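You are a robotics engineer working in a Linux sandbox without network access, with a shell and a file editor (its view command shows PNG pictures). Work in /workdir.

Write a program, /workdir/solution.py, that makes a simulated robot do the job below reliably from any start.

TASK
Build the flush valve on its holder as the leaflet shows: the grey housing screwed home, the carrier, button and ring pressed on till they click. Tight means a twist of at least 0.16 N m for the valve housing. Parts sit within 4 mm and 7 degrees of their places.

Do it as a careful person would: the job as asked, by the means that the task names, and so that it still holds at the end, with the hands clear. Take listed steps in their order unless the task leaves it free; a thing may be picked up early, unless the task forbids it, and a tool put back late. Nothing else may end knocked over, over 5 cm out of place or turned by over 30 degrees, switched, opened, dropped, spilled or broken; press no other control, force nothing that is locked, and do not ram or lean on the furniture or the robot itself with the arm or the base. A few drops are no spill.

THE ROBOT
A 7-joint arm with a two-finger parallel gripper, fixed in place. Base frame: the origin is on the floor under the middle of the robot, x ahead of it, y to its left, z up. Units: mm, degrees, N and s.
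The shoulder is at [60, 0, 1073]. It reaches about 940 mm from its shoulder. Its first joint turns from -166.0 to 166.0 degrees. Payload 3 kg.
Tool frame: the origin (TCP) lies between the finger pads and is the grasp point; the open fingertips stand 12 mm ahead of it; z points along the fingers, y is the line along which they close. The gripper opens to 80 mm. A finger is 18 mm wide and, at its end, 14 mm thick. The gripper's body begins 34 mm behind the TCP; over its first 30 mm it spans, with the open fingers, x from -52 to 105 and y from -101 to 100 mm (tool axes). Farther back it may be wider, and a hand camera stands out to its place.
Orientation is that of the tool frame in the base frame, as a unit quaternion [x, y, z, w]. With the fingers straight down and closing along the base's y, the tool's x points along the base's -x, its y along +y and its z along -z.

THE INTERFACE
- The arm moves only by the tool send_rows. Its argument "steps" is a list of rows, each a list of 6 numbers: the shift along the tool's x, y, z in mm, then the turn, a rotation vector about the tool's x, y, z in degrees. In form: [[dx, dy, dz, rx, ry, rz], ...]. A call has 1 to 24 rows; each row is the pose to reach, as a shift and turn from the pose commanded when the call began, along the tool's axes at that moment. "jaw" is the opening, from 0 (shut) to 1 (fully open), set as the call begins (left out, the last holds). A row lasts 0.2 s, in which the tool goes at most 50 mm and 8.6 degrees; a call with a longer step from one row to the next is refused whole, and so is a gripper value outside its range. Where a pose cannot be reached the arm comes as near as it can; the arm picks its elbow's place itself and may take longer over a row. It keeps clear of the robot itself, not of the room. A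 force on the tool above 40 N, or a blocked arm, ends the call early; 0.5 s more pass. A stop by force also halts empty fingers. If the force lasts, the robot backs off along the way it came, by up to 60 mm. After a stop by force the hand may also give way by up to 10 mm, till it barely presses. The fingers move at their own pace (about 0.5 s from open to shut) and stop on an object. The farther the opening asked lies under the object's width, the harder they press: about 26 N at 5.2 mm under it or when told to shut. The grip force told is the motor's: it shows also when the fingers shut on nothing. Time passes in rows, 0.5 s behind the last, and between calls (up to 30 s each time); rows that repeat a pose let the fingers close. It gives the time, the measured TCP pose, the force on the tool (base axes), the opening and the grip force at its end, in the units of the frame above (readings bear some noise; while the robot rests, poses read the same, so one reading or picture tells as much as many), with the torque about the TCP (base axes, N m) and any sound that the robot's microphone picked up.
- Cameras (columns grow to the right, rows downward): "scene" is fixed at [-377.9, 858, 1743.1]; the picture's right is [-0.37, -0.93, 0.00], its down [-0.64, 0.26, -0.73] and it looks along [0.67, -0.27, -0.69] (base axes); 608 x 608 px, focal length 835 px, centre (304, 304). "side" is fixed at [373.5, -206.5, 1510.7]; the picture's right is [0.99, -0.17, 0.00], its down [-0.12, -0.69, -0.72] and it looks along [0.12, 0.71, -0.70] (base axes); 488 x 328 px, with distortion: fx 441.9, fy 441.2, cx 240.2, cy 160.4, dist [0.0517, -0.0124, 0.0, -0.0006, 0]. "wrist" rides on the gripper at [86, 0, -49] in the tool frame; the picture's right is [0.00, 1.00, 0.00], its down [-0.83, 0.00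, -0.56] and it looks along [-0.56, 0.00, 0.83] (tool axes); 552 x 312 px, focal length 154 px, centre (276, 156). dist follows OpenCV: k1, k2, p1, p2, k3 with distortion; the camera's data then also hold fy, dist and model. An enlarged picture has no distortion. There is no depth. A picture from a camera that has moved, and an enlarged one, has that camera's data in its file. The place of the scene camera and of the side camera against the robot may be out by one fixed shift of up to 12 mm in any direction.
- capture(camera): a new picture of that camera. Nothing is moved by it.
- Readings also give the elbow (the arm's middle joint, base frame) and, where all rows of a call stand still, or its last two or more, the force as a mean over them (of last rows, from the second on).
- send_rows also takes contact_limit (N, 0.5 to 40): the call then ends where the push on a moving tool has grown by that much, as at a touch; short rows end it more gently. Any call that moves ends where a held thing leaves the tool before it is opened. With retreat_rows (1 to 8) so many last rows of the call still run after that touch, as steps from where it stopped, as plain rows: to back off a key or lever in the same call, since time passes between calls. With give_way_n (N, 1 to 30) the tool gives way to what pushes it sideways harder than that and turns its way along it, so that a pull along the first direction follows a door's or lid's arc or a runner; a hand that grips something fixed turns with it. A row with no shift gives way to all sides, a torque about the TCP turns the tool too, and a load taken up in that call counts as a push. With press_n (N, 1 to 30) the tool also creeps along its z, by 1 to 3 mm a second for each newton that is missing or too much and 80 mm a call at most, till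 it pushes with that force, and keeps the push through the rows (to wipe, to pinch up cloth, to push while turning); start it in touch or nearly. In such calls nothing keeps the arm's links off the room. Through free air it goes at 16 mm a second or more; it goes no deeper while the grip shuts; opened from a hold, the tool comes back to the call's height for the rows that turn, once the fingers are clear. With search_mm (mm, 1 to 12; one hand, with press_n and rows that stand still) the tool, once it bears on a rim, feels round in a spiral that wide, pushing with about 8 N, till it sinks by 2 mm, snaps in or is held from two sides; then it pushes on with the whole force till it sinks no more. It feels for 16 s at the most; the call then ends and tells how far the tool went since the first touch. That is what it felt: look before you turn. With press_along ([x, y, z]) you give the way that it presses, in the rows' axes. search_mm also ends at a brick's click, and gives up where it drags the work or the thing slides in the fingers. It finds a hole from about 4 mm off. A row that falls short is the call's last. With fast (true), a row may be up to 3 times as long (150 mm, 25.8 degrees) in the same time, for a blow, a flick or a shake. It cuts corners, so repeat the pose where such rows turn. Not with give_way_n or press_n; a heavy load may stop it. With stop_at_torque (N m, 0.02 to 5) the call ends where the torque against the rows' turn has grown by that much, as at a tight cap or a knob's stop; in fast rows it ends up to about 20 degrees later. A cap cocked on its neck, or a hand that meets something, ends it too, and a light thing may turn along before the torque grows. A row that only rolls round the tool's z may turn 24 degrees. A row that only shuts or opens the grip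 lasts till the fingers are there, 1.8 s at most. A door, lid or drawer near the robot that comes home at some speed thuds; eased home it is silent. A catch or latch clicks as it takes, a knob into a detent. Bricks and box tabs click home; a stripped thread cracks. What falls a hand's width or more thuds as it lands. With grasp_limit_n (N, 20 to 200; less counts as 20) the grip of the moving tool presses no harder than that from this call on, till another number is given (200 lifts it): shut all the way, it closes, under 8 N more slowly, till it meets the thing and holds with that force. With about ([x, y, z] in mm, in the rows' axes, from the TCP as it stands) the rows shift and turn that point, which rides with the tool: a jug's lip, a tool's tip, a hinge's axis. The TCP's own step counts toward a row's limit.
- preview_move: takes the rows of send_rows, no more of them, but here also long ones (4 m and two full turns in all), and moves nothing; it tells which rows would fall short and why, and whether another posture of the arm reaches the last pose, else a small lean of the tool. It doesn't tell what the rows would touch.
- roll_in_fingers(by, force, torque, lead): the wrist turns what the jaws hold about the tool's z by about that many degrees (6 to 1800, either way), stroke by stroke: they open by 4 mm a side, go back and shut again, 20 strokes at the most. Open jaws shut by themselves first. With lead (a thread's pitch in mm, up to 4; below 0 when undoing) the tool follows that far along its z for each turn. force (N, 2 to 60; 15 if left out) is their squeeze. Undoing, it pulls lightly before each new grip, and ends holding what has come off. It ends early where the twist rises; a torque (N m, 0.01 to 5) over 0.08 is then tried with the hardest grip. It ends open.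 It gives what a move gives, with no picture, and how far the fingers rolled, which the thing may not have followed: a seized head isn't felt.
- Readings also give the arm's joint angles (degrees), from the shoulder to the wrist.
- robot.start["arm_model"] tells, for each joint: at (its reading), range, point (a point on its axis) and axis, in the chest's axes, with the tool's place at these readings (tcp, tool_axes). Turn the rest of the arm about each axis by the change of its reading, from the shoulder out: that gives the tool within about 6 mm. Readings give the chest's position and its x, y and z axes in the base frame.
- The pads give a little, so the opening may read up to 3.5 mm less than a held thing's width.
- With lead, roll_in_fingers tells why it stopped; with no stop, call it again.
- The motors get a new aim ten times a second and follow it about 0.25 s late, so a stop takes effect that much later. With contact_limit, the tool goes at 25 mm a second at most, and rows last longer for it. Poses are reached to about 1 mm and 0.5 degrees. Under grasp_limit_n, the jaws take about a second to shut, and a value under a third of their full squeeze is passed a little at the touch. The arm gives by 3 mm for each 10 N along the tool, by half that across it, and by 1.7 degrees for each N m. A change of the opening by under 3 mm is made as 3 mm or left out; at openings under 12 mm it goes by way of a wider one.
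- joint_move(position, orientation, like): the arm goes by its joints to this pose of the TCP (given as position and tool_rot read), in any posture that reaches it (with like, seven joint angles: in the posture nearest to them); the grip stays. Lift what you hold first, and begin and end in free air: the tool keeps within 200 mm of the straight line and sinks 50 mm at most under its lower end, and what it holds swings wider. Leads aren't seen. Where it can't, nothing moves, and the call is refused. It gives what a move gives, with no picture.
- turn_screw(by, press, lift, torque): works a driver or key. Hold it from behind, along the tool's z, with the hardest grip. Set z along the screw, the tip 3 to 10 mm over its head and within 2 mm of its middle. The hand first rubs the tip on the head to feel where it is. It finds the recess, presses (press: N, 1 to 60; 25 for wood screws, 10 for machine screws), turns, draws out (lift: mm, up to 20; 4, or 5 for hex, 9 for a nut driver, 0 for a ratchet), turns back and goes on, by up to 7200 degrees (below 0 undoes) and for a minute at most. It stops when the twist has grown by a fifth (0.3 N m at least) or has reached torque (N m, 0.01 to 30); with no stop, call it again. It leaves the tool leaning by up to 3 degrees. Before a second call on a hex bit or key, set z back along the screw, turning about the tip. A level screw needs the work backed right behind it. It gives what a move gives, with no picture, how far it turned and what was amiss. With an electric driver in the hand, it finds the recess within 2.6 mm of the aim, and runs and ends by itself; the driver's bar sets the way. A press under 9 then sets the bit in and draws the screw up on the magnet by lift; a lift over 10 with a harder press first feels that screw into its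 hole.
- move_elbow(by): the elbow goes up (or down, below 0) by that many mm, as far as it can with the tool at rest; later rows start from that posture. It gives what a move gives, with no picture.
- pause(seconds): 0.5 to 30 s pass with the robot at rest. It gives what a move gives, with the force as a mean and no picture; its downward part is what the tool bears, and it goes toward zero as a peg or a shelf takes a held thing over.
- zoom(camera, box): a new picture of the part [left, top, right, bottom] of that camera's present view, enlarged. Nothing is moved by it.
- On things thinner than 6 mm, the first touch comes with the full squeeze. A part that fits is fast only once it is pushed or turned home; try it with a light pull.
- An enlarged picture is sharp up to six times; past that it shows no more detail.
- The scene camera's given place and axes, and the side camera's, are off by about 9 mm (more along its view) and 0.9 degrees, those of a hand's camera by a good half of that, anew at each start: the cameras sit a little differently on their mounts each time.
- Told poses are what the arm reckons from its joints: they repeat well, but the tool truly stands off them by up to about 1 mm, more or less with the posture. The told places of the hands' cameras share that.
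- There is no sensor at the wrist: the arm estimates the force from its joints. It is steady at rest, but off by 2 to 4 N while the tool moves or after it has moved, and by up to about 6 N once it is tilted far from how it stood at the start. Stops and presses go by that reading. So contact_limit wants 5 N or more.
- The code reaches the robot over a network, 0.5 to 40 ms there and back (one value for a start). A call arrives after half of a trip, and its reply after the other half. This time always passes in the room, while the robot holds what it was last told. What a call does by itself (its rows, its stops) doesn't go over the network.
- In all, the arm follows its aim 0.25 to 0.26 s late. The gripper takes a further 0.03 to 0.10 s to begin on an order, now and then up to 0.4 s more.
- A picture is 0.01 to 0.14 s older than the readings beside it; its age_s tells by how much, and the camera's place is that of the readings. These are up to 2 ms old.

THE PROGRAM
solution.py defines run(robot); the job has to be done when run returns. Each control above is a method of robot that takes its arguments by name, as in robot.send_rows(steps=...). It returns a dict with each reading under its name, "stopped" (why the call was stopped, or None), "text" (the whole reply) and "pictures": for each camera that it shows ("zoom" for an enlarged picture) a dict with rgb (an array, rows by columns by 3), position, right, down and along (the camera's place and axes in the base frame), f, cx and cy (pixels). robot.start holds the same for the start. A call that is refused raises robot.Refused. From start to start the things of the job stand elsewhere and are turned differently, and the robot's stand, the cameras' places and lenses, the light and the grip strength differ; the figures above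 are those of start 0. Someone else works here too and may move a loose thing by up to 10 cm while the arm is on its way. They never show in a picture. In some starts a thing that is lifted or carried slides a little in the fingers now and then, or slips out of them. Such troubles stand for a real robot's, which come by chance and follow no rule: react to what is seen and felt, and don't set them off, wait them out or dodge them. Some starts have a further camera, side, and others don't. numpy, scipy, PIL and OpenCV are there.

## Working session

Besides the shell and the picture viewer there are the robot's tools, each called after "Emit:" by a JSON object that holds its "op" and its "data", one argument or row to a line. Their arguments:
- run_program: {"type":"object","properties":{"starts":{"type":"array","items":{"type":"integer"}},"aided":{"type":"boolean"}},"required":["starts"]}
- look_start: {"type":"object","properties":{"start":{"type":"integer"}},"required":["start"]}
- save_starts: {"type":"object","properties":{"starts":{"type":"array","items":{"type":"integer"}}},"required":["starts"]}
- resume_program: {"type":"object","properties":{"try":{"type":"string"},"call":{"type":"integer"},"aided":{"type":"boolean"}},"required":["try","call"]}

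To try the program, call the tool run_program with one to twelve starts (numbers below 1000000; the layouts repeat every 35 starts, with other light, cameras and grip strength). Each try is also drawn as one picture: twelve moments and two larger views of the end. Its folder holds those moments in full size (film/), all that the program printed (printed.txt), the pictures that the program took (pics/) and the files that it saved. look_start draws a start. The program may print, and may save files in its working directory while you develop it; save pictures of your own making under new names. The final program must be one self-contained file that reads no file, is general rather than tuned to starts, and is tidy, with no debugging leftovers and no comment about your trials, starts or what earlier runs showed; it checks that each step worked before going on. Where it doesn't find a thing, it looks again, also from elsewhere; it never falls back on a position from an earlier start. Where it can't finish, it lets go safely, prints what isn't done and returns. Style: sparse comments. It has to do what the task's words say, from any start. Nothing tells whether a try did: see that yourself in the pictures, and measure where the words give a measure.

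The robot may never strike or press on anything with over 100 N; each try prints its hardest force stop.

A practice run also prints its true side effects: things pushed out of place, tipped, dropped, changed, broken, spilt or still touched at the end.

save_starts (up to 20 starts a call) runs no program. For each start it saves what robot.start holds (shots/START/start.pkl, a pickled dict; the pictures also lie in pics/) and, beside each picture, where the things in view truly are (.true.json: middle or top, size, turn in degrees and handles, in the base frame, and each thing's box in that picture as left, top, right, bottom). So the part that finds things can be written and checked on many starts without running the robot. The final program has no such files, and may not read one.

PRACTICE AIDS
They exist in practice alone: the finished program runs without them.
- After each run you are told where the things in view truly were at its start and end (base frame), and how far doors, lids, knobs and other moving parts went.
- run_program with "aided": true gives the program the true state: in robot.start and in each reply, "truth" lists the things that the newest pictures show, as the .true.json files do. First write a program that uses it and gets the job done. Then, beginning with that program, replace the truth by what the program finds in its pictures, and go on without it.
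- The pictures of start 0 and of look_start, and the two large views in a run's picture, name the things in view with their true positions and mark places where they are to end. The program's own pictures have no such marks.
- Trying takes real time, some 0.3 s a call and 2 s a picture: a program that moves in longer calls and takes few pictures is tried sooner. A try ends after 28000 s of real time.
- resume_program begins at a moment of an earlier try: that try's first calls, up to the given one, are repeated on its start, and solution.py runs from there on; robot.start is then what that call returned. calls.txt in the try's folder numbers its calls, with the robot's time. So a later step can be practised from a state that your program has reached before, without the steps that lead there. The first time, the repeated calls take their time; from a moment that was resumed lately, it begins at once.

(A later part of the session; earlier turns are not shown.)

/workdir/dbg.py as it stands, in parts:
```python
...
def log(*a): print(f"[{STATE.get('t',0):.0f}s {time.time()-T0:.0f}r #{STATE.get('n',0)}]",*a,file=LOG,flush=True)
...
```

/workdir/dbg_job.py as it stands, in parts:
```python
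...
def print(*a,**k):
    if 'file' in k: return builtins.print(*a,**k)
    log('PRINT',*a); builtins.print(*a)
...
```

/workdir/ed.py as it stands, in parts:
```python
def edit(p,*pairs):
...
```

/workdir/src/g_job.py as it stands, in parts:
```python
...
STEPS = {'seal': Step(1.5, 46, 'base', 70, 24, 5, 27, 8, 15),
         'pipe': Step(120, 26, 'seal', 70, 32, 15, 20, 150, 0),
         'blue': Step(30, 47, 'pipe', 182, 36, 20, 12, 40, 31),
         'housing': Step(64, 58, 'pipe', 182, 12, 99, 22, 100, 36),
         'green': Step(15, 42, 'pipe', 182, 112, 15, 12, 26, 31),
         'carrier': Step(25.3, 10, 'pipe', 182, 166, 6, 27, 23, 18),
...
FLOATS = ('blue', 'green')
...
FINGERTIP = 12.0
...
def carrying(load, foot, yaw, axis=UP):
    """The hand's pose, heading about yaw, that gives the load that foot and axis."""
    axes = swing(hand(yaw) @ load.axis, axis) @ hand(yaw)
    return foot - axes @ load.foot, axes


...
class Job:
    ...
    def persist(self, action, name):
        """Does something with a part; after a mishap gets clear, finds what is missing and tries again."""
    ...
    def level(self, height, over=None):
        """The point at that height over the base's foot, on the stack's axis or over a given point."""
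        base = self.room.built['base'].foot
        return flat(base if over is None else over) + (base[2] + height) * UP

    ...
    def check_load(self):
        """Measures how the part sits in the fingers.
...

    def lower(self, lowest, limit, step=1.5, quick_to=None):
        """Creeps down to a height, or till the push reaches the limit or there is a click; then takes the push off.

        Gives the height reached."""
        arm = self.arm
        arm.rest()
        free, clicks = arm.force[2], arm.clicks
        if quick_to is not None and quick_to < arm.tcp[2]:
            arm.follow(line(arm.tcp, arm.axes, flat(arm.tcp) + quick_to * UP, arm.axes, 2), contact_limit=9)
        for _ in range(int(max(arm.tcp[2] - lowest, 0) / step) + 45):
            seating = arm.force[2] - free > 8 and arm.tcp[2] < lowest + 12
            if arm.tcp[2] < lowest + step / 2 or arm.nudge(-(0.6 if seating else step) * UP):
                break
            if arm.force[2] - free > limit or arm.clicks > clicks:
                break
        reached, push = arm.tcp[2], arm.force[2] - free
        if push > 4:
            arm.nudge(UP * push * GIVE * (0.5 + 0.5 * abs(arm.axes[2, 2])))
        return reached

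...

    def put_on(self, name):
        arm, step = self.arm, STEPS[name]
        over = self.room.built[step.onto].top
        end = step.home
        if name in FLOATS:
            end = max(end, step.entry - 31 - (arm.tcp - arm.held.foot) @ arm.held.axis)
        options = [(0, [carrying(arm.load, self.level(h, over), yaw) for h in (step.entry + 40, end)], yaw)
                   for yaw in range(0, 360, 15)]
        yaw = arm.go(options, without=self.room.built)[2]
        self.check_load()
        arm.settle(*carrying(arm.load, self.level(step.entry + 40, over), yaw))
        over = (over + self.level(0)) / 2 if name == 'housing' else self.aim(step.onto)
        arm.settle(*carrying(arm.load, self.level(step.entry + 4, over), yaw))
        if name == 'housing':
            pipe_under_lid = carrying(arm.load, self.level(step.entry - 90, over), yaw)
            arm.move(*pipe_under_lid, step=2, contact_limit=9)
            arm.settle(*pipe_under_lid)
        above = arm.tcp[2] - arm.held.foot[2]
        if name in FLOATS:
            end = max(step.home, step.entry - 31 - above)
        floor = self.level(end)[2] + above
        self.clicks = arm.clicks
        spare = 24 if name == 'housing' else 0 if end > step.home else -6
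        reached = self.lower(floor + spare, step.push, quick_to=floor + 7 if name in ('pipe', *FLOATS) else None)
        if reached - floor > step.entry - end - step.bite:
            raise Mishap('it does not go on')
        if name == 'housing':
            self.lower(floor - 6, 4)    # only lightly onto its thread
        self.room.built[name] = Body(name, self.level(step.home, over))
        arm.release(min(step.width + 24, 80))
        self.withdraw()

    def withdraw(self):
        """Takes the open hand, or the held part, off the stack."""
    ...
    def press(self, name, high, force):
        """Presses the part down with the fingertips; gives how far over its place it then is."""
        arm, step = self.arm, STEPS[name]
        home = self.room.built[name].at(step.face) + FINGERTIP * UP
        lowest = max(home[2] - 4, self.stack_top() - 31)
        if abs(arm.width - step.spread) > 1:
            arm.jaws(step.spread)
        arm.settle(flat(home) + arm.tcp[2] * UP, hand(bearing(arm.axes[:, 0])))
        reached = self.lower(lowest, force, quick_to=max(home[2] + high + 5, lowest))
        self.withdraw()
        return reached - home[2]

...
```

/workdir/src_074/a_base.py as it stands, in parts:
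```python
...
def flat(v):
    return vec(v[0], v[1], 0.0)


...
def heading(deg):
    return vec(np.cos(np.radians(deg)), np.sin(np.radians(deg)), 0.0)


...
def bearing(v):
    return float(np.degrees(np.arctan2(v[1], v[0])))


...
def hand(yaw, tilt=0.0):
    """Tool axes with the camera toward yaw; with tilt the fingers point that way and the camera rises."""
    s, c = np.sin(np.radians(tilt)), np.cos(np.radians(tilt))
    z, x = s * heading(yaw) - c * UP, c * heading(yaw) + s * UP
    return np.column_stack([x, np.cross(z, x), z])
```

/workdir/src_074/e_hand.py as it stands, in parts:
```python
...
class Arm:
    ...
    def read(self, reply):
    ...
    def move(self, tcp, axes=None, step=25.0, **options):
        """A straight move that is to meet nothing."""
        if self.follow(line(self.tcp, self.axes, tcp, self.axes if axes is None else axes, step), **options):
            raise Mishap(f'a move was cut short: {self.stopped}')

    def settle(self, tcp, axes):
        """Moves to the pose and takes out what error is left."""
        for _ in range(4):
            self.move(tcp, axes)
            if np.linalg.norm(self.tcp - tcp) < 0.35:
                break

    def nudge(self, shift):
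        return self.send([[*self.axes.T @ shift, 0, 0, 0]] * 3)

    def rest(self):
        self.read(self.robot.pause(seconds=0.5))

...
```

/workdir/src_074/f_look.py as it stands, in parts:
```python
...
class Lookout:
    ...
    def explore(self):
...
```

Emit:
{"op": "resume_program", "data": {
  "try": "075_start531",
  "call": 217
}}

```text
start 531: the program ran to its end; ended at 255 s after 2 calls; force stops 0; side effects: fv seal is still touched; picture: runs/078_start531/film.png
truly, at the start (base frame, mm): valve seal middle [280.0, 683.0, 744.0], turned 110.0 degrees; overflow pipe middle [334.0, 791.0, 815.0], turned -18.0 degrees; large float middle [244.0, 441.0, 760.0], turned 113.0 degrees; small float middle [635.0, 419.0, 753.0], turned -42.0 degrees; valve housing middle [511.0, 401.0, 769.0], turned 35.0 degrees; button carrier middle [201.0, 784.0, 757.0], turned -109.0 degrees; half flush button middle [539.0, 517.0, 749.0], turned 10.0 degrees; full flush ring middle [471.0, 308.0, 746.0], turned 166.0 degrees
truly, at the end (base frame, mm): valve seal middle [404.0, 474.0, 786.0], turned 113.0 degrees; overflow pipe middle [334.0, 791.0, 815.0], turned -18.0 degrees; large float middle [244.0, 441.0, 760.0], turned 113.0 degrees; small float middle [635.0, 419.0, 753.0], turned -42.0 degrees; valve housing middle [511.0, 401.0, 769.0], turned 35.0 degrees; button carrier middle [201.0, 784.0, 757.0], turned -109.0 degrees; half flush button middle [605.0, 230.0, 749.0], turned -22.0 degrees; full flush ring middle [471.0, 308.0, 746.0], turned 166.0 degrees; flush valve leaflet middle [712.0, 637.0, 873.0], turned -38.0 degrees
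{'t': 255.4, 'position': [403.9, 474.6, 796.4], 'tool_rot': [0.966, 0.258, 0.009, -0.004], 'force': [-6.7, -10.1, 25.3], 'mean force': [-6.63, -10.05, 25.15], 'wrist_torque': [-0.02, -0.35, 0.15], 'width': 42.1, 'finger_force': 37.4, 'stopped': None}
```

Emit:
{"op": "resume_program", "data": {
  "try": "075_start531",
  "call": 215
}}

```text
start 531: the program ran to its end; ended at 253 s after 2 calls; force stops 0; side effects: fv seal is still touched; picture: runs/079_start531/film.png
truly, at the start (base frame, mm): valve seal middle [280.0, 683.0, 744.0], turned 110.0 degrees; overflow pipe middle [334.0, 791.0, 815.0], turned -18.0 degrees; large float middle [244.0, 441.0, 760.0], turned 113.0 degrees; small float middle [635.0, 419.0, 753.0], turned -42.0 degrees; valve housing middle [511.0, 401.0, 769.0], turned 35.0 degrees; button carrier middle [201.0, 784.0, 757.0], turned -109.0 degrees; half flush button middle [539.0, 517.0, 749.0], turned 10.0 degrees; full flush ring middle [471.0, 308.0, 746.0], turned 166.0 degrees
truly, at the end (base frame, mm): valve seal middle [404.0, 474.0, 786.0], turned 113.0 degrees; overflow pipe middle [334.0, 791.0, 815.0], turned -18.0 degrees; large float middle [244.0, 441.0, 760.0], turned 113.0 degrees; small float middle [635.0, 419.0, 753.0], turned -42.0 degrees; valve housing middle [511.0, 401.0, 769.0], turned 35.0 degrees; button carrier middle [201.0, 784.0, 757.0], turned -109.0 degrees; half flush button middle [605.0, 230.0, 749.0], turned -22.0 degrees; full flush ring middle [471.0, 308.0, 746.0], turned 166.0 degrees; flush valve leaflet middle [712.0, 637.0, 873.0], turned -38.0 degrees
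{'t': 253.1, 'position': [403.9, 474.6, 796.5], 'tool_rot': [0.966, 0.257, 0.009, -0.005], 'force': [-6.1, -9.3, 23.1], 'mean force': [-6.14, -9.35, 23.05], 'wrist_torque': [0.05, -0.34, 0.14], 'width': 42.1, 'finger_force': 37.4, 'stopped': None}
```

```bash
cd /workdir; for f in runs/0[4-7]*/log.txt; do grep -H -A1 "passed its limit" $f | cut -c1-420; done | sed 's/(the readings.*//' | head -80
```

```text
runs/040_start128/log.txt:[904s 829r #747]    ! send_rows [261.0, 550.3, 793.7] [62.1, 32.2, 7.3, 119.7, -7.2, 26.8, -65.4] stopped in row 2: the force on the tool passed its limit at 44 N 
runs/040_start128/log.txt:[904s 829r #747] PRINT small float: a move was cut short: stopped in row 2: the force on the tool passed its limit at 44 N 
runs/040_start128/log.txt-[914s 842r #754] check_load green [ 0.49 -0.23 26.98] [ -2.38   0.42 -57.25] 0.99 w 40.1
--
runs/040_start128/log.txt:[930s 859r #769]    ! send_rows [263.0, 545.9, 785.0] [62.4, 33.2, 6.5, 119.6, -2.5, 26.5, -50.0] stopped in row 1: the force on the tool passed its limit at 58 N 
runs/040_start128/log.txt:[930s 859r #769] PRINT small float: a move was cut short: stopped in row 1: the force on the tool passed its limit at 58 N 
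runs/040_start128/log.txt-[940s 871r #776] check_load green [-3.09 -0.38 16.44] [  5.41   0.82 -57.04] 1.0 w 40.7
--
runs/040_start128/log.txt:[956s 890r #791]    ! send_rows [260.4, 548.9, 783.7] [65.2, 34.0, 4.9, 117.1, -14.8, 30.8, -37.8] stopped in row 1: the force on the tool passed its limit at 57 N 
runs/040_start128/log.txt:[956s 890r #791] PRINT small float: a move was cut short: stopped in row 1: the force on the tool passed its limit at 57 N 
runs/040_start128/log.txt-[966s 901r #798] check_load green [-3.68 -0.1  15.63] [  8.5   -0.1  -56.67] 0.99 w 40.7
--
runs/040_start128/log.txt:[982s 920r #813]    ! send_rows [261.9, 550.1, 781.1] [65.4, 35.1, 5.2, 115.2, -18.3, 33.9, -34.6] stopped in row 1: the force on the tool passed its limit at 58 N 
runs/040_start128/log.txt:[982s 920r #813] PRINT small float: a move was cut short: stopped in row 1: the force on the tool passed its limit at 58 N 
runs/040_start128/log.txt-[982s 920r #813] Traceback (most recent call last):
runs/042_start140/log.txt:[217s 227r #198]    ! send_rows [439.0, 509.1, 794.4] [54.3, 38.1, -0.9, 107.4, -0.6, 34.1, 54.1] stopped in row 3: the force on the tool passed its limit at 47 N 
runs/042_start140/log.txt-[218s 228r #199] lower 828.6:2 827.7:1 825.4:2 824.2:1 822.9:2 822.6:4 821.7:6 821.4:7 821.2:11 821.2:13 821.2:15 818.9:16 818.7:17 817.0:18 815.6:17 813.8:16 811.9:16 810.7:17 809.8:19 808.8:19 807.4:20 805.9:21 804.6:21 803.2:20 801.5:21 799.8:20 798.1:21 796.8:21 795.2:21 793.4:19 792.1:19 790.3:19 789.0:19 787.7:20 785.8:21 784.8:20 782.7:20 781.5:20 780.6:21 780.3:25 780.8:-11 drift [ 1
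runs/046_start188/log.txt:[266s 221r #240]    ! send_rows [333.7, 544.0, 801.9] [63.5, 34.2, -0.1, 113.2, 0.1, 33.0, 48.1] stopped in row 3: the force on the tool passed its limit at 40 N 
runs/046_start188/log.txt-[267s 222r #241] lower 794.4:1 793.0:-0 791.1:2 791.1:3 790.8:7 790.7:10 790.7:12 790.6:17 790.4:19 789.9:22 796.1:-1 drift [0.1 0.6] F [-1.89 -0.02 -0.94]
runs/047_start196/log.txt:[885s 628r #736]    ! send_rows [650.6, 244.9, 777.0] [26.3, 41.2, -3.8, 104.9, 4.1, 34.5, -17.8] stopped in row 2: the force on the tool passed its limit at 40 N 
runs/047_start196/log.txt:[886s 629r #737]    ! pause [650.7, 244.9, 777.3] [26.3, 41.2, -3.8, 104.9, 4.1, 34.5, -17.8] the force on the tool passed its limit at 40 N 
runs/047_start196/log.txt-[889s 631r #740] check_load carrier [-0.47  0.1  37.12] [  0.74   0.01 -57.3 ] 0.96 w 8.6
runs/071_start411/log.txt:[390s 404r #326]    ! send_rows [340.1, 563.6, 940.2] [59.5, 21.7, 4.4, 109.7, -2.8, 47.2, -155.6] stopped in row 4: the force on the tool passed its limit at 47 N 
runs/071_start411/log.txt:[390s 404r #326] PRINT overflow pipe: a move was cut short: stopped in row 4: the force on the tool passed its limit at 47 N 
runs/071_start411/log.txt-[424s 437r #355] locate pipe [463.62 526.62 761.24] False (3, 0.19, array([448.64, 511.39, 815.73]), array([ 0.9 ,  0.43, -0.01]))
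--
runs/071_start411/log.txt:[462s 463r #372]    ! send_rows [383.9, 564.4, 933.0] [56.6, 26.1, 4.0, 103.5, -2.6, 50.1, -119.0] stopped in row 3: the force on the tool passed its limit at 40 N 
runs/071_start411/log.txt:[462s 463r #372] PRINT overflow pipe: a move was cut short: stopped in row 3: the force on the tool passed its limit at 40 N 
runs/071_start411/log.txt-[468s 467r #378] inspect pipe -0.5309351113702405 1.0 [-0.36  0.09 32.  ]
runs/072_start403/log.txt:[487s 403r #417]    ! send_rows [670.2, 149.7, 905.4] [19.1, 25.2, -5.7, 109.8, 3.7, 44.8, 71.0] stopped in row 8: the force on the tool passed its limit at 40 N 
runs/073_start403/log.txt:[524s 443r #452]    ! send_rows [669.8, 150.6, 905.3] [17.8, 25.3, -4.3, 109.4, 3.2, 45.4, 71.4] stopped in row 3: the force on the tool passed its limit at 46 N 
runs/073_start403/log.txt-[525s 445r #453] lower 977.3:2 975.1:1 972.8:0 970.6:1 967.6:2 965.5:2 962.5:1 960.1:1 957.8:1 955.0:2 952.3:2 950.2:2 947.4:2 945.4:2 942.5:3 940.4:1 937.8:1 935.1:2 932.2:-0 929.9:2 927.3:1 925.1:2 922.6:2 920.5:2 917.8:1 915.4:2 912.6:2 909.9:2 907.5:1 905.5:1 902.7:2 899.8:2 897.8:1 895.3:2 892.5:0 890.3:2 887.7:2 885.2:1 882.2:1 880.2:2 877.6:0 875.4:2 872.4:2 870.3:2 867.6:2 865.2:2 86
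```

```bash
cd /workdir; for f in runs/06[3-9]*/log.txt runs/07*/log.txt; do echo $f; grep -A1 "aim base" $f | grep lower | sed 's/drift.*//' | awk '{s=""; for(i=NF-19;i<=NF;i++) s=s" "$i; print s}'; grep "press ('seal" $f | cut -c1-100; done 2>/dev/null | head -90
```

```text
runs/063_start193/log.txt
runs/064_start22/log.txt
runs/064_start31/log.txt
runs/065_start211/log.txt
 789.8:15 788.4:15 786.7:15 786.6:15 785.4:15 785.4:15 784.6:16 783.5:15 783.5:15 782.5:16 782.4:16 782.4:17 782.3:19 782.3:19 782.2:21 782.2:21 782.1:23 782.0:23 782.0:25 782.0:10
[298s 306r #251] press ('seal', np.float64(0.459503403771123), 29) 0.05 0
runs/065_start214/log.txt
 790.9:21 789.4:19 787.6:20 787.3:20 786.8:20 785.2:19 784.8:20 784.6:21 783.7:20 783.5:20 783.3:20 782.6:23 782.5:24 782.5:24 782.3:26 782.3:26 782.1:28 782.1:27 781.9:30 781.9:13
[362s 339r #300] press ('seal', np.float64(0.10069243987061327), 29) -0.2 0
runs/065_start217/log.txt
 788.8:16 788.2:17 786.4:17 786.0:17 785.8:17 785.3:17 784.9:17 783.5:17 783.3:17 783.1:17 782.1:17 782.1:17 782.1:20 782.0:20 782.0:22 781.8:23 781.4:23 781.2:23 781.0:26 780.9:7
[480s 412r #380] press ('seal', np.float64(-0.2394715710586297), 29) -0.24 0
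runs/065_start220/log.txt
 788.3:14 785.7:10 785.7:9 785.4:10 783.8:10 783.8:10 783.6:10 782.3:11 782.2:12 782.2:14 782.2:14 782.1:16 782.1:16 782.1:18 782.1:18 782.0:21 781.9:23 781.8:23 781.6:25 781.5:5
[293s 291r #251] press ('seal', np.float64(0.18357430089849913), 29) 0.03 0
runs/065_start223/log.txt
 785.9:17 785.7:16 785.1:17 784.4:17 784.2:16 783.5:17 783.0:17 782.5:17 782.1:16 781.9:17 781.8:19 781.7:19 781.6:22 781.6:22 781.6:24 781.5:23 781.5:25 781.5:25 781.5:27 781.4:10
[371s 379r #280] press ('seal', np.float64(-0.06243177529086097), 29) -0.06 0
runs/065_start226/log.txt
 787.3:15 787.1:15 785.9:15 785.8:16 784.6:16 784.5:16 783.5:16 783.4:16 782.2:16 782.1:16 782.0:19 781.9:19 781.8:21 781.8:20 781.7:23 781.7:23 781.7:25 781.7:25 781.7:28 781.4:10
[392s 369r #314] press ('seal', np.float64(0.09916065484571845), 29) -0.21 0
runs/065_start229/log.txt
 786.5:17 786.4:17 785.4:17 785.4:17 784.2:17 784.1:17 783.5:17 783.4:16 782.8:18 782.8:19 782.7:21 782.7:21 782.5:23 782.5:23 782.4:26 782.4:26 782.3:28 782.3:28 782.3:30 782.3:10
[283s 275r #245] press ('seal', np.float64(0.2596007677356056), 29) -0.22 0
runs/065_start233/log.txt
 790.6:15 789.5:15 787.5:14 787.4:14 786.6:14 785.7:13 785.6:13 784.7:13 784.1:14 784.0:13 782.8:14 782.7:16 782.7:16 782.6:18 782.6:18 782.6:21 782.5:21 782.4:23 782.4:26 782.5:7
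[299s 294r #260] press ('seal', np.float64(0.17371554444696358), 29) -0.13 0
runs/066_start31/log.txt
runs/069_start426/log.txt
runs/070_start413/log.txt
runs/071_start403/log.txt
 785.8:9 783.5:9 782.1:9 781.8:11 781.8:14 781.7:14 781.7:16 781.7:16 781.6:18 781.6:18 781.6:20 781.6:21 781.6:21 781.6:23 781.6:23 781.5:26 781.5:26 781.5:28 781.5:30 781.5:11
[433s 405r #346] press ('seal', np.float64(0.10028102187425247), 29) -0.32 0
runs/071_start411/log.txt
 788.9:18 787.6:18 786.4:18 786.2:17 786.0:17 785.0:18 784.8:18 783.9:20 783.7:20 782.4:18 782.3:18 782.2:21 782.2:23 782.2:23 782.2:25 782.1:25 782.1:27 782.1:27 782.1:29 782.1:12
[247s 273r #211] press ('seal', np.float64(0.41760157935379993), 29) 0.66 0
runs/071_start426/log.txt
 794.6:21 793.8:21 790.9:21 789.8:21 788.9:21 787.0:21 786.7:20 785.9:21 785.6:20 785.1:21 784.8:20 784.0:21 783.9:22 783.8:24 783.7:24 783.5:26 783.4:26 783.2:26 783.1:29 783.0:11
[356s 314r #295] press ('seal', np.float64(1.8077564332860447), 29) -0.4 0
runs/072_start403/log.txt
 782.6:9 782.4:9 781.6:11 781.6:11 781.6:12 781.6:14 781.5:14 781.5:16 781.5:16 781.5:18 781.4:20 781.3:20 781.1:22 781.2:22 781.0:22 780.9:24 780.8:26 780.7:26 780.7:28 780.8:11
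[344s 302r #297] press ('seal', np.float64(-0.2415652802396835), 29) -0.04 0
runs/072_start411/log.txt
 788.0:20 787.7:20 787.1:21 786.9:20 785.9:21 785.7:20 785.0:21 784.8:20 783.9:19 783.0:19 782.9:19 782.8:20 782.7:22 782.6:22 782.5:24 782.5:25 782.5:27 782.5:26 782.2:30 782.2:12
[235s 233r #210] press ('seal', np.float64(0.3477371773598179), 29) 0.7 0
runs/073_start403/log.txt
 782.2:11 782.2:11 782.1:13 782.1:13 782.0:15 782.0:15 781.9:17 781.9:19 781.9:19 781.8:21 781.8:21 781.8:23 781.8:23 781.9:25 781.9:27 781.9:27 781.9:29 781.9:29 781.9:31 781.9:13
[338s 293r #290] press ('seal', np.float64(0.22841589471306634), 29) -0.25 0
runs/073_start411/log.txt
 788.8:17 787.4:15 786.7:15 786.2:15 785.7:15 785.2:15 784.3:15 783.8:15 783.5:15 782.7:16 782.6:16 782.5:18 782.5:18 782.4:21 782.4:21 782.3:23 782.3:25 782.3:25 782.3:27 782.3:8
[233s 216r #205] press ('seal', np.float64(0.38959797507664007), 29) 0.35 0
```

```bash
cd /workdir; cat > solution.py <<'EOF'
import numpy as np
from scipy.spatial.transform import Rotation
def show(tag,s): print(tag,[s.get(k) for k in ('t','position','force','mean force','wrist_torque','width','finger_force','stopped','heard')])
def run(robot):
    s=robot.start; show('start',s)
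    for i in range(3): s=robot.pause(seconds=1.0); show('pause',s)
    for i in range(5):
        R=Rotation.from_quat(s['tool_rot']).as_matrix()
        s=robot.send_rows(steps=[[*map(float,R.T@[0,0,-0.6]),0,0,0]]*3); show('nudge',s)
        if s['stopped']: break
EOF
for f in runs/065*/log.txt runs/071*/log.txt; do echo $f; grep -E "lower|press \(|check_load (carrier|button|ring)" $f | awk '/check_load/{n=$5} n=="carrier"||n=="button"||n=="ring"{print}' | grep -v check_load | sed 's/drift.*//' | awk '{s=""; for(i=(NF>21?NF-17:4);i<=NF;i++) s=s" "$i; print s}' | tail -7; done 2>/dev/null | head -100
```

```text
runs/065_start211/log.txt
 935.0:-0 934.6:1 933.8:3 933.1:5 930.7:3 929.9:4 929.3:6 928.8:8 928.8:8 928.5:10 928.4:10 928.2:11 928.2:11 927.9:13 927.5:12 927.5:13 924.2:12 924.0:3
 960.5:-0 959.2:-0 956.7:-0 955.9:0 953.5:0 952.7:0 951.5:-0 949.7:1 949.5:3 949.4:5 949.1:7 948.9:9 948.6:11 948.6:11 948.5:12 948.5:13 948.4:14 948.6:8
 lower 969.0:-1 967.9:-0 966.4:1 966.3:3 966.3:5 966.2:8 966.2:8 966.1:9 966.1:9 966.1:11 966.1:11 966.0:13 965.9:14 965.9:14 965.3:14 965.3:6
 press ('button', np.float64(1.480431198413271), 29) 0.85 2
 951.6:-2 950.6:-1 948.9:-1 948.9:1 948.8:3 948.8:6 948.7:8 948.7:10 948.7:10 948.7:12 948.7:12 948.6:13 948.5:15 948.5:15 948.4:17 948.4:17 947.9:18 947.9:9
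runs/065_start214/log.txt
 937.1:3 935.4:5 935.1:6 934.5:8 933.7:9 930.6:6 930.1:9 929.9:11 929.9:11 929.5:13 929.1:12 929.1:12 929.0:14 928.9:14 928.2:15 928.1:15 925.8:11 925.7:7
 957.1:1 955.8:2 954.0:2 952.7:1 951.4:2 950.1:3 949.7:7 949.5:8 949.3:11 949.0:12 949.0:11 948.3:12 948.3:12 948.1:14 948.0:15 948.0:15 947.4:17 947.4:7
 956.4:3 955.2:3 952.9:3 952.0:3 950.5:3 949.2:3 949.0:6 948.9:8 948.9:10 948.9:14 948.8:15 948.8:16 948.7:18 948.7:17 948.5:20 948.5:19 947.7:20 947.7:10
runs/065_start217/log.txt
 lower 793.5:-2 791.6:-2 790.4:-2 788.8:-2 787.3:-2 785.8:-2 784.3:-2 783.2:-2 781.4:-1 780.1:0 779.7:2 775.9:-1 774.7:-2 774.7:2 774.7:6 774.7:5
 lower 888.2:1 887.0:1 885.5:1 884.2:1 882.9:1
 934.5:3 933.9:5 932.7:6 929.8:4 929.3:6 928.9:8 928.5:9 928.2:11 928.1:11 927.7:12 927.7:12 927.6:14 927.2:14 927.2:15 927.2:15 926.9:16 923.2:13 923.3:4
 959.1:-0 957.7:0 956.3:0 954.5:1 953.1:1 951.6:1 949.7:0 949.4:2 949.4:5 949.1:8 949.1:8 949.1:9 949.1:9 948.9:11 948.9:11 948.7:13 948.6:14 948.9:6
 967.3:0 966.3:2 966.3:4 966.2:6 966.1:9 966.1:9 966.1:10 966.1:10 966.0:12 966.2:13 966.1:13 966.1:15 966.1:15 966.0:17 966.0:18 966.0:19 965.0:20 965.2:8
 press ('button', np.float64(0.9000269015620006), 29) 0.46 2
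 959.7:1 958.3:1 956.8:1 954.7:2 954.0:2 952.6:2 951.3:2 949.8:4 949.7:6 949.7:8 949.5:11 949.5:11 949.5:13 949.6:13 949.5:14 949.5:14 948.5:15 948.5:8
runs/065_start220/log.txt
 lower 873.7:-2 871.6:-2 870.5:-4 869.1:-4 867.5:-3
 818.9:-1 817.5:1 815.9:-1 814.8:0 812.8:-1 811.3:-2 810.2:-2 808.5:0 807.4:-1 805.7:-1 804.1:-1 802.6:-0 800.7:1 799.6:2 798.0:0 796.4:-0 795.3:1 793.6:0
 lower 791.8:0 790.3:-0 789.3:1 787.5:-1 786.1:-1 785.0:-1 783.1:-1 781.4:-2 780.0:0 777.9:-1 777.0:-0 775.4:-0 775.4:4 775.4:4
 lower 888.6:-4 886.5:-2 885.6:-2 884.2:-2 882.8:-2
 934.5:2 933.5:2 933.0:6 930.1:3 929.9:6 929.7:7 929.6:8 929.3:10 929.3:9 928.8:11 928.7:12 928.7:12 928.5:14 928.4:14 927.9:16 927.8:16 924.1:15 924.2:2
 lower 960.0:-2 957.7:-3 956.8:-2 955.4:-3 953.4:-4 952.3:-4 951.0:-3 949.6:-1 949.1:1 949.0:3 948.8:5 948.6:8 948.6:9 948.5:11 948.5:11 948.0:12 948.0:3
 950.2:-1 949.1:-1 948.9:3 948.8:5 948.8:6 948.8:6 948.7:7 948.7:7 948.7:8 948.6:10 948.6:10 948.6:12 948.6:12 948.5:14 948.5:14 948.4:16 947.8:16 947.8:4
runs/065_start223/log.txt
 lower 887.7:0 885.6:1 884.5:1 883.2:1 880.9:2
 933.8:3 932.6:4 930.1:3 930.0:4 929.4:7 928.9:9 928.9:10 928.9:9 928.6:11 928.5:11 928.2:13 928.2:13 927.8:14 927.8:14 927.8:14 927.4:15 923.5:11 923.5:5
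 lower 754.7:-1 753.8:-1 752.8:-0 751.8:-1 750.6:-1 749.8:-0 748.8:-1 747.8:-0 747.0:0 747.0:2 747.0:4 747.0:6 747.0:4
 lower 960.0:-1 958.7:1 957.2:1 955.2:1 954.1:0 952.9:1 950.9:1 949.8:1 948.7:3 948.6:5 948.5:7 948.3:10 948.3:10 948.2:12 948.2:13 948.0:14 948.3:5
 lower 969.5:-1 967.2:-1 966.2:-1 965.8:1 965.7:5 965.7:7 965.6:10 965.6:11 965.5:12 965.5:12 965.4:14 965.4:14 964.7:15 964.8:7
 press ('button', np.float64(1.5302046735132535), 29) 0.64 2
 950.7:1 948.9:0 948.8:2 948.7:4 948.6:8 948.6:8 948.6:10 948.5:11 948.5:11 948.4:14 948.4:13 948.3:15 948.3:15 948.3:17 948.2:18 948.1:18 947.6:20 947.6:8
runs/065_start226/log.txt
 lower 791.8:-1 789.5:-1 788.5:-2 787.6:-2 785.2:-3 784.2:-3 782.9:-2 781.5:-0 779.3:-1 778.5:-3 777.1:-3 774.4:-3 774.4:0 774.4:4 774.4:4
 lower 887.7:1 885.6:1 884.4:1 882.7:0
 933.0:5 931.0:3 929.8:5 929.4:7 929.0:8 929.0:8 928.6:9 928.6:9 928.6:10 928.3:11 928.2:12 927.9:13 927.9:13 927.8:13 927.3:14 927.3:15 923.7:10 923.9:4
 958.4:1 957.1:0 955.1:-0 954.1:-1 952.6:-0 950.4:-1 949.4:-1 949.0:1 949.1:5 949.0:7 948.9:9 948.9:10 948.8:12 948.8:13 948.7:14 948.7:14 948.6:16 948.9:7
 lower 969.2:0 967.6:0 966.2:1 966.1:4 966.1:6 966.0:9 966.0:9 966.0:11 966.0:11 965.9:13 965.9:13 965.8:15 965.8:15 965.8:16 965.1:18 965.2:9
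 press ('button', np.float64(0.9989742914972339), 29) 0.69 2
 957.7:-1 956.2:-1 954.2:-1 953.1:-0 951.8:-1 950.4:-0 949.4:3 949.3:4 949.2:8 949.1:10 949.0:11 949.0:11 948.9:13 948.9:13 948.8:15 948.8:14 947.9:15 947.9:8
runs/065_start229/log.txt
 lower 872.9:4 871.7:1 870.0:2 868.7:2 867.2:2
 820.6:0 819.7:-0 817.4:-1 816.4:-0 814.9:-1 813.2:-1 811.4:-1 809.9:-1 809.0:-1 807.3:0 805.8:1 804.2:-1 803.0:-0 801.5:-0 799.9:-1 797.8:0 796.6:-1 795.0:1
 lower 793.5:-0 792.5:0 790.3:-1 789.4:-1 787.2:-0 786.1:-0 784.5:-0 783.3:1 781.4:-1 780.4:-1 778.9:-0 777.3:-1 775.3:-1 774.8:-1 774.8:4 774.8:7 774.8:7
 lower 888.2:2 886.7:1 885.1:2 883.6:2
 936.8:1 935.9:1 934.6:4 933.9:6 933.2:7 930.3:4 930.0:7 929.6:8 929.1:10 928.9:11 928.9:11 928.5:13 928.4:13 928.0:15 927.9:15 927.8:16 924.4:10 924.4:6
 lower 960.6:1 959.3:-1 957.6:-0 956.4:0 954.9:1 952.7:2 951.8:2 950.3:3 950.2:6 949.9:8 949.3:8 949.0:12 949.0:12 948.5:13 948.5:7
 958.7:2 957.4:3 955.8:2 953.8:1 952.6:2 951.4:1 949.7:1 949.6:5 949.4:7 949.3:9 949.2:12 949.2:12 949.3:14 949.3:14 949.2:16 949.2:16 948.4:17 948.4:8
runs/065_start233/log.txt
 934.6:2 934.2:4 933.4:5 930.7:2 929.8:4 929.7:6 929.4:9 929.4:9 929.2:10 928.9:11 928.8:12 928.5:14 928.5:14 928.4:14 928.1:16 928.1:16 924.2:12 924.0:4
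 960.7:0 959.4:1 957.7:2 956.1:1 955.0:1 953.5:1 951.3:1 950.3:1 949.4:3 949.3:6 949.3:9 949.2:9 949.2:11 949.1:11 949.0:13 949.0:13 949.0:15 949.2:7
 lower 969.7:2 968.5:2 966.4:2 966.3:4 966.2:8 966.2:9 966.1:11 966.1:11 966.1:12 966.1:12 966.1:15 966.0:16 966.0:16 965.9:18 965.9:18 965.1:20 965.2:8
 press ('button', np.float64(1.216064744456844), 29) 0.57 2
 957.8:2 956.7:2 954.6:1 953.3:1 952.3:0 950.9:0 949.3:1 949.0:5 949.0:7 948.9:10 948.8:13 948.8:13 948.8:16 948.8:16 948.7:17 948.6:17 948.0:19 948.0:11
runs/071_start403/log.txt
 935.7:2 935.0:3 934.0:5 933.2:6 932.5:6 930.2:5 929.1:7 928.9:9 928.6:11 928.6:11 928.4:13 928.2:12 927.8:12 927.6:14 927.6:14 925.2:14 924.5:12 924.6:7
 957.1:2 956.0:2 953.7:1 952.8:2 950.8:2 950.2:4 950.0:7 949.9:8 949.5:12 949.5:12 948.8:12 948.8:12 948.4:12 948.3:13 948.3:15 948.3:15 948.2:15 948.4:10
 968.7:2 966.6:2 965.8:3 965.7:5 965.6:9 965.6:9 965.5:10 965.5:12 965.4:12 965.4:14 965.4:14 965.4:15 965.5:15 965.3:17 964.9:19 964.9:19 964.3:18 964.4:8
 press ('button', np.float64(1.162376244139864), 29) 0.18 2
 948.7:5 948.6:7 948.6:9 948.5:10 948.5:12 948.5:12 948.4:14 948.4:14 948.3:16 948.3:16 948.2:17 948.1:18 948.1:18 948.1:18 947.4:19 946.2:18 945.4:17 945.4:8
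runs/071_start411/log.txt
 930.8:6 930.3:8 930.0:10 929.9:11 929.5:11 929.5:11 929.5:11 929.2:13 929.2:13 928.6:14 928.5:14 928.2:16 928.2:16 927.8:18 927.8:18 927.8:19 924.1:13 924.0:4
 960.6:1 958.4:0 957.3:0 955.8:1 954.0:-0 952.9:2 950.7:1 949.7:2 948.8:2 948.7:5 948.8:9 948.8:11 948.7:12 948.7:12 948.7:14 948.7:14 948.6:16 948.8:8
 967.5:1 967.0:3 967.0:6 967.1:7 967.0:11 966.9:13 966.9:13 966.9:15 966.9:15 966.9:17 966.8:16 966.8:18 966.8:20 966.8:20 966.7:22 966.6:22 965.9:24 965.9:13
 press ('button', np.float64(1.1421750268427786), 29) 1.26 2
 955.8:1 953.8:3 952.8:3 951.2:2 949.3:2 949.1:3 949.0:4 948.9:8 948.9:9 948.8:11 948.8:11 948.8:13 948.5:14 948.5:15 948.5:17 948.5:17 947.6:20 947.7:9
runs/071_start426/log.txt
 lower 872.8:-0 871.4:-0 869.9:-0 868.5:-0 867.2:-0
 821.2:-2 819.1:-1 817.9:-1 816.4:-1 814.7:-1 813.2:-2 812.2:-2 810.6:-2 809.2:-2 807.5:-2 805.8:-2 804.5:-2 802.8:-2 801.2:-2 799.7:-2 798.1:-2 797.1:-2 794.9:-2
 lower 793.8:-2 792.1:-2 790.6:-1 789.2:-1 788.0:-1 785.9:-2 784.9:-2 783.3:-2 781.8:-2 780.4:-2 779.0:-2 777.5:-2 776.1:-2 774.9:-1 774.9:4 774.9:2
 lower 888.6:-0 886.4:-0 885.5:-0 883.8:-0 881.7:-0
 935.1:0 934.2:2 933.7:4 932.8:5 930.3:3 929.9:5 929.6:7 929.3:9 929.2:9 928.6:11 928.4:11 928.1:13 928.1:13 927.9:13 927.6:15 927.6:14 923.8:9 923.8:4
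 960.2:-0 958.2:-1 957.1:-0 956.1:-0 953.5:0 952.5:-0 951.4:-1 949.5:-1 949.1:2 949.0:4 948.7:7 948.6:9 948.5:11 948.5:11 948.4:13 948.4:13 947.8:14 947.7:6
 955.5:-1 953.2:-1 952.3:-1 951.3:-1 949.8:2 949.7:4 949.6:6 949.5:9 949.5:9 949.5:11 949.5:11 949.4:13 949.4:13 949.3:15 949.3:15 949.3:17 948.2:18 948.3:6
```

Emit:
{"op": "resume_program", "data": {
  "try": "075_start531",
  "call": 218
}}

```text
start 531: the program ran to its end; ended at 261 s after 4 calls; force stops 1, the hardest at 269 N; side effects: none; picture: runs/080_start531/film.png
truly, at the start (base frame, mm): valve seal middle [280.0, 683.0, 744.0], turned 110.0 degrees; overflow pipe middle [334.0, 791.0, 815.0], turned -18.0 degrees; large float middle [244.0, 441.0, 760.0], turned 113.0 degrees; small float middle [635.0, 419.0, 753.0], turned -42.0 degrees; valve housing middle [511.0, 401.0, 769.0], turned 35.0 degrees; button carrier middle [201.0, 784.0, 757.0], turned -109.0 degrees; half flush button middle [539.0, 517.0, 749.0], turned 10.0 degrees; full flush ring middle [471.0, 308.0, 746.0], turned 166.0 degrees
truly, at the end (base frame, mm): valve seal middle [403.0, 474.0, 786.0], turned 113.0 degrees; overflow pipe middle [334.0, 791.0, 815.0], turned -18.0 degrees; large float middle [244.0, 441.0, 760.0], turned 113.0 degrees; small float middle [635.0, 419.0, 753.0], turned -42.0 degrees; valve housing middle [511.0, 401.0, 769.0], turned 35.0 degrees; button carrier middle [201.0, 784.0, 757.0], turned -109.0 degrees; half flush button middle [605.0, 230.0, 749.0], turned -22.0 degrees; full flush ring middle [471.0, 308.0, 746.0], turned 166.0 degrees; flush valve leaflet middle [712.0, 637.0, 873.0], turned -38.0 degrees
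start [256.5, [403.9, 474.6, 796.4], [-6.5, -10.1, 25.3], [-6.61, -10.09, 25.27], [-0.03, -0.35, 0.15], 42.1, 37.4, None, None]
pause [258.0, [403.9, 474.6, 796.4], [-6.6, -10.1, 25.2], [-6.6, -10.09, 25.24], [-0.05, -0.37, 0.13], 42.1, 37.1, None, None]
pause [259.5, [403.9, 474.6, 796.4], [-6.6, -10.4, 25.8], [-6.58, -10.07, 25.2], [-0.28, -0.62, -0.09], 42.1, 37.3, None, None]
pause [260.1, [403.8, 474.1, 802.2], [-0.4, -7.8, 15.9], [-10.89, -297.99, 541.58], [-0.41, -0.18, 0.07], 27.9, 5.5, 'the force on the tool passed its limit at 269 N (the readings are from after the stop); the commanded pose is now the measured one', None]
nudge [260.8, [402.5, 473.7, 802.8], [-0.5, 2.1, 0.7], None, [0.25, 0.13, 0.13], 8.0, 38.7, 'stopped in row 1: the held thing left the tool; the commanded pose is now the measured one', None]
```

```bash
cd /workdir; ls -d runs/*start429; cat runs/*start429/printed.txt; python3 - <<'EOF'
import glob
rows=[l.split() for l in open(glob.glob('runs/*start429/calls.txt')[0])]
t=0; out=[]; d=[]
for n,tt,_,k in rows:
    tt=float(tt); d.append(tt-t); out.append(f"{n}:{ {'send_rows':'s','pause':'P','zoom':'Z','capture':'C','joint_move':'J'}[k]}{tt-t:.1f}"); t=tt
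# ends of runs of nudges
i=0
while i<len(rows):
    j=i
    while j<len(rows) and rows[j][3]=='send_rows' and 1.05<d[j]<1.25: j+=1
    if j-i>=4: print(rows[i][1],j-i,' '.join(out[j-1:j+7]))
    i=max(j,i+1)
EOF
```

```text
runs/068_start429
button: the button slipped out of the fingers
button: the button slipped out of the fingers
button: it is not where it was
button: the button slipped out of the fingers
seal: the seal slipped out of the fingers
housing: the housing slipped out of the fingers
button: the button slipped out of the fingers
The flush valve is built.
331.6 12 252:s1.1 253:s1.8 254:s1.5 255:s0.9 256:s2.9 257:J1.3 258:s1.1 259:P1.0
562.0 9 401:s1.1 402:s1.6 403:s1.5 404:s1.1 405:s1.0 406:s2.9 407:s1.1 408:P1.1
739.4 54 580:s1.1 581:s1.6 582:s1.1 583:s2.5 584:P1.0 585:Z0.0 586:s1.4 587:s0.7
818.7 23 616:s1.2 617:s2.3 618:s1.6 619:s0.9 620:s2.6 621:J1.3 622:s0.7 623:P1.0
888.5 18 674:s1.1 675:s1.6 676:s1.1 677:s2.1 678:P1.0 679:Z0.1 680:s1.9 681:s0.9
955.4 5 721:s1.2 722:s0.9 723:s0.9 724:s2.5 725:P1.0 726:Z0.1 727:s2.1 728:s0.9
1088.8 38 860:s1.1 861:P1.0 862:s1.1 863:s1.2 864:s1.1 865:s1.1 866:s1.1 867:s1.1
1132.4 17 878:s1.2 879:s4.1 880:s1.7 881:s1.0 882:s3.2 883:P1.0 884:Z0.0 885:s0.9
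1403.6 5 1070:s1.1 1071:s0.9 1072:s1.5 1073:s2.5 1074:P1.1 1075:Z0.0 1076:s2.1 1077:s0.7
1448.6 23 1129:s1.1 1130:s1.4 1131:s1.1 1132:s1.7 1133:P1.0 1134:Z0.1 1135:s1.6 1136:s1.1
1603.1 19 1241:s1.1 1242:s1.4 1243:s1.1 1244:s1.7 1245:P1.1 1246:Z0.0 1247:s1.4 1248:s0.7
1635.7 14 1264:s1.1 1265:s1.5 1266:s2.2 1267:s1.2 1268:s2.4 1269:s1.4 1270:P1.0 1271:Z0.0
1687.4 30 1327:s1.1 1328:s1.5 1329:s1.1 1330:s1.8 1331:P1.0 1332:Z0.0 1333:P1.1 1334:s0.7
```

```bash
cd /workdir; cat > solution.py <<'EOF'
def run(robot):
    s=robot.start
    print({k:s[k] for k in ('t','position','force','mean force','width','finger_force','stopped','heard') if k in s})
EOF
```

```text
(no output)
```

Emit:
{"op": "resume_program", "data": {
  "try": "068_start429",
  "call": 616
}}

```text
start 429: the program ran to its end; ended at 843 s after 0 calls; force stops 0; side effects: fv seal is still touched; picture: runs/081_start429/film.png
truly, at the start (base frame, mm): valve seal middle [114.0, 672.0, 744.0], turned -178.0 degrees; overflow pipe middle [252.0, 431.0, 815.0], turned 94.0 degrees; large float middle [335.0, 623.0, 760.0], turned -135.0 degrees; small float middle [126.0, 497.0, 753.0], turned 76.0 degrees; valve housing middle [366.0, 336.0, 769.0], turned -124.0 degrees; button carrier middle [129.0, 792.0, 757.0], turned -164.0 degrees; half flush button middle [435.0, 536.0, 749.0], turned 5.0 degrees; full flush ring middle [443.0, 155.0, 746.0], turned 61.0 degrees
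truly, at the end (base frame, mm): valve seal middle [333.0, 474.0, 786.0], turned 152.0 degrees; overflow pipe middle [606.0, 201.0, 815.0], turned 123.0 degrees; large float middle [335.0, 623.0, 760.0], turned -135.0 degrees; small float middle [126.0, 497.0, 753.0], turned 76.0 degrees; valve housing middle [366.0, 336.0, 769.0], turned -124.0 degrees; button carrier middle [129.0, 792.0, 757.0], turned -164.0 degrees; half flush button middle [554.0, 284.0, 752.0], turned 10.0 degrees; full flush ring middle [443.0, 155.0, 746.0], turned 61.0 degrees; flush valve leaflet middle [555.0, 778.0, 873.0], turned -53.0 degrees
{'t': 843.4, 'position': [333.1, 474.6, 802.2], 'force': [0.2, -1.4, 11.0], 'mean force': [0.0, -1.09, 10.99], 'width': 15.7, 'finger_force': 0.2, 'stopped': None}
```

Emit:
{"op": "resume_program", "data": {
  "try": "068_start429",
  "call": 1072
}}

```text
start 429: the program ran to its end; ended at 1420 s after 0 calls; force stops 6, the hardest at 68 N; side effects: fv cage on the floor; picture: runs/082_start429/film.png
truly, at the start (base frame, mm): valve seal middle [114.0, 672.0, 744.0], turned -178.0 degrees; overflow pipe middle [252.0, 431.0, 815.0], turned 94.0 degrees; large float middle [335.0, 623.0, 760.0], turned -135.0 degrees; small float middle [126.0, 497.0, 753.0], turned 76.0 degrees; valve housing middle [366.0, 336.0, 769.0], turned -124.0 degrees; button carrier middle [129.0, 792.0, 757.0], turned -164.0 degrees; half flush button middle [435.0, 536.0, 749.0], turned 5.0 degrees; full flush ring middle [443.0, 155.0, 746.0], turned 61.0 degrees
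truly, at the end (base frame, mm): valve seal middle [333.0, 474.0, 786.0], turned 126.0 degrees; overflow pipe middle [332.0, 474.0, 865.0], turned 59.0 degrees; large float middle [332.0, 473.0, 814.0], turned 55.0 degrees; small float middle [332.0, 473.0, 847.0], turned 63.0 degrees; valve housing middle [55.0, 332.0, 30.0], turned 11.0 degrees; button carrier middle [129.0, 792.0, 757.0], turned -164.0 degrees; half flush button middle [554.0, 284.0, 752.0], turned 10.0 degrees; full flush ring middle [443.0, 155.0, 746.0], turned 61.0 degrees; flush valve leaflet middle [555.0, 778.0, 873.0], turned -53.0 degrees
{'t': 1420.3, 'position': [333.1, 474.4, 908.9], 'force': [0.2, 0.5, 2.2], 'mean force': [0.29, 0.47, 2.13], 'width': 65.9, 'finger_force': 0.1, 'stopped': None}
```

```bash
cd /workdir; python3 - <<'EOF'
from ed import edit
edit('src/g_job.py',
 (("""    def put_on(self, name):""","""        yaw = arm.go(options, without=self.room.built)[2]
        self.check_load()"""),
  '''    def let_go_at(self, name):
        """How far down the held part is taken in the grip."""
        step, held = STEPS[name], self.arm.held
        if name in FLOATS:      # the palm has to stay over the pipe
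            return max(step.home, step.entry - 31 - (self.arm.tcp - held.foot) @ held.axis)
        if name == 'seal':      # squeezed rubber may spring from the fingers if it is pushed against its seat
            return step.entry - 14
        return step.home

    def put_on(self, name):
        arm, step = self.arm, STEPS[name]
        over, end = self.room.built[step.onto].top, self.let_go_at(name)
        options = [(0, [carrying(arm.load, self.level(h, over), yaw) for h in (step.entry + 40, end)], yaw)
                   for yaw in range(0, 360, 15)]
'''),
 ("""        above = arm.tcp[2] - arm.held.foot[2]
        if name in FLOATS:
            end = max(step.home, step.entry - 31 - above)
        floor = self.level(end)[2] + above
""","""        end = self.let_go_at(name)
        floor = self.level(end)[2] + arm.tcp[2] - arm.held.foot[2]
"""),
 ("""        reached = self.lower(floor + spare, step.push, quick_to=floor + 7 if name in ('pipe', *FLOATS) else None)
""","""        reached = self.lower(floor + spare, step.push, quick_to=floor + 7 if name in ('pipe', *FLOATS) else None,
                             seats=spare < 0)
"""),
 ("""    def lower(self, lowest, limit, step=1.5, quick_to=None):""","""    def lower(self, lowest, limit, step=1.5, quick_to=None, seats=False):"""),
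 ("""            seating = arm.force[2] - free > 8 and arm.tcp[2] < lowest + 12""","""            seating = seats and arm.force[2] - free > 8 and arm.tcp[2] < lowest + 12"""),
 ("""quick_to=max(home[2] + high + 5, lowest))""","""quick_to=max(home[2] + high + 5, lowest), seats=True)"""),
)
EOF
sed -n '/def lower/,/def withdraw/p' src/g_job.py
cat > hook_seal.py <<'EOF'

def build(self):
    self.lookout.explore()
    self.persist(self.add,'seal'); self.done.append('seal')
    arm=self.arm; rng=np.random.default_rng(1)
    home=self.room.built['seal'].at(8)+FINGERTIP*UP
    for k in range(5):
        arm.settle(flat(home)+1.2*heading(72*k)+(home[2]+12)*UP,hand(bearing(arm.axes[:,0])))
        arm.rest(); free=arm.force[2]; tr=[]
        arm.move(flat(arm.tcp)+(home[2]+4)*UP,step=2)
        for i in range(45):
            if arm.nudge(-(0.6 if arm.force[2]-free>8 else 1.5)*UP) or arm.force[2]-free>29: break
        for i in range(2):
            arm.read(arm.robot.pause(seconds=4)); tr.append((arm.tcp.round(1),arm.force.round(0)))
        log('dwell',tr)
        arm.move(arm.tcp+15*UP,step=4)
    self.withdraw()
Job.build=build
EOF
./mk.sh hook_seal.py; tail -1 solution.py
```

```text
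    def lower(self, lowest, limit, step=1.5, quick_to=None, seats=False):
        """Creeps down to a height, or till the push reaches the limit or there is a click; then takes the push off.

        Gives the height reached."""
        arm = self.arm
        arm.rest()
        free, clicks = arm.force[2], arm.clicks
        if quick_to is not None and quick_to < arm.tcp[2]:
            arm.follow(line(arm.tcp, arm.axes, flat(arm.tcp) + quick_to * UP, arm.axes, 2), contact_limit=9)
        for _ in range(int(max(arm.tcp[2] - lowest, 0) / step) + 45):
            seating = seats and arm.force[2] - free > 8 and arm.tcp[2] < lowest + 12
            if arm.tcp[2] < lowest + step / 2 or arm.nudge(-(0.6 if seating else step) * UP):
                break
            if arm.force[2] - free > limit or arm.clicks > clicks:
                break
        reached, push = arm.tcp[2], arm.force[2] - free
        if push > 4:
            arm.nudge(UP * push * GIVE * (0.5 + 0.5 * abs(arm.axes[2, 2])))
        return reached

    def aim(self, name):
        """Where the top of a built part is, as seen from here."""
        arm, body = self.arm, self.room.built[name]
        others = self.room.bodies(name) + [arm.held] * (arm.load is not None)
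        view = arm.close_up(body, 6, low=max(body.shape.height - 30, 0) * (name == 'pipe'))
        seen, share = slide([view], search(view, body, 4, others)[0], others)
        if share < 0.5:
            raise Mishap(f'the {LABELS[name]} cannot be made out on the holder')
        return seen.top

    def let_go_at(self, name):
        """How far down the held part is taken in the grip."""
        step, held = STEPS[name], self.arm.held
        if name in FLOATS:      # the palm has to stay over the pipe
            return max(step.home, step.entry - 31 - (self.arm.tcp - held.foot) @ held.axis)
        if name == 'seal':      # squeezed rubber may spring from the fingers if it is pushed against its seat
            return step.entry - 14
        return step.home

    def put_on(self, name):
        arm, step = self.arm, STEPS[name]
        over, end = self.room.built[step.onto].top, self.let_go_at(name)
        options = [(0, [carrying(arm.load, self.level(h, over), yaw) for h in (step.entry + 40, end)], yaw)
                   for yaw in range(0, 360, 15)]
        yaw = arm.go(options, without=self.room.built)[2]
        self.check_load()
        arm.settle(*carrying(arm.load, self.level(step.entry + 40, over), yaw))
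        over = (over + self.level(0)) / 2 if name == 'housing' else self.aim(step.onto)
        arm.settle(*carrying(arm.load, self.level(step.entry + 4, over), yaw))
        if name == 'housing':
            pipe_under_lid = carrying(arm.load, self.level(step.entry - 90, over), yaw)
            arm.move(*pipe_under_lid, step=2, contact_limit=9)
            arm.settle(*pipe_under_lid)
        end = self.let_go_at(name)
        floor = self.level(end)[2] + arm.tcp[2] - arm.held.foot[2]
        self.clicks = arm.clicks
        spare = 24 if name == 'housing' else 0 if end > step.home else -6
        reached = self.lower(floor + spare, step.push, quick_to=floor + 7 if name in ('pipe', *FLOATS) else None,
                             seats=spare < 0)
        if reached - floor > step.entry - end - step.bite:
            raise Mishap('it does not go on')
        if name == 'housing':
            self.lower(floor - 6, 4)    # only lightly onto its thread
        self.room.built[name] = Body(name, self.level(step.home, over))
        arm.release(min(step.width + 24, 80))
        self.withdraw()

    def withdraw(self):
Job.build=build
```

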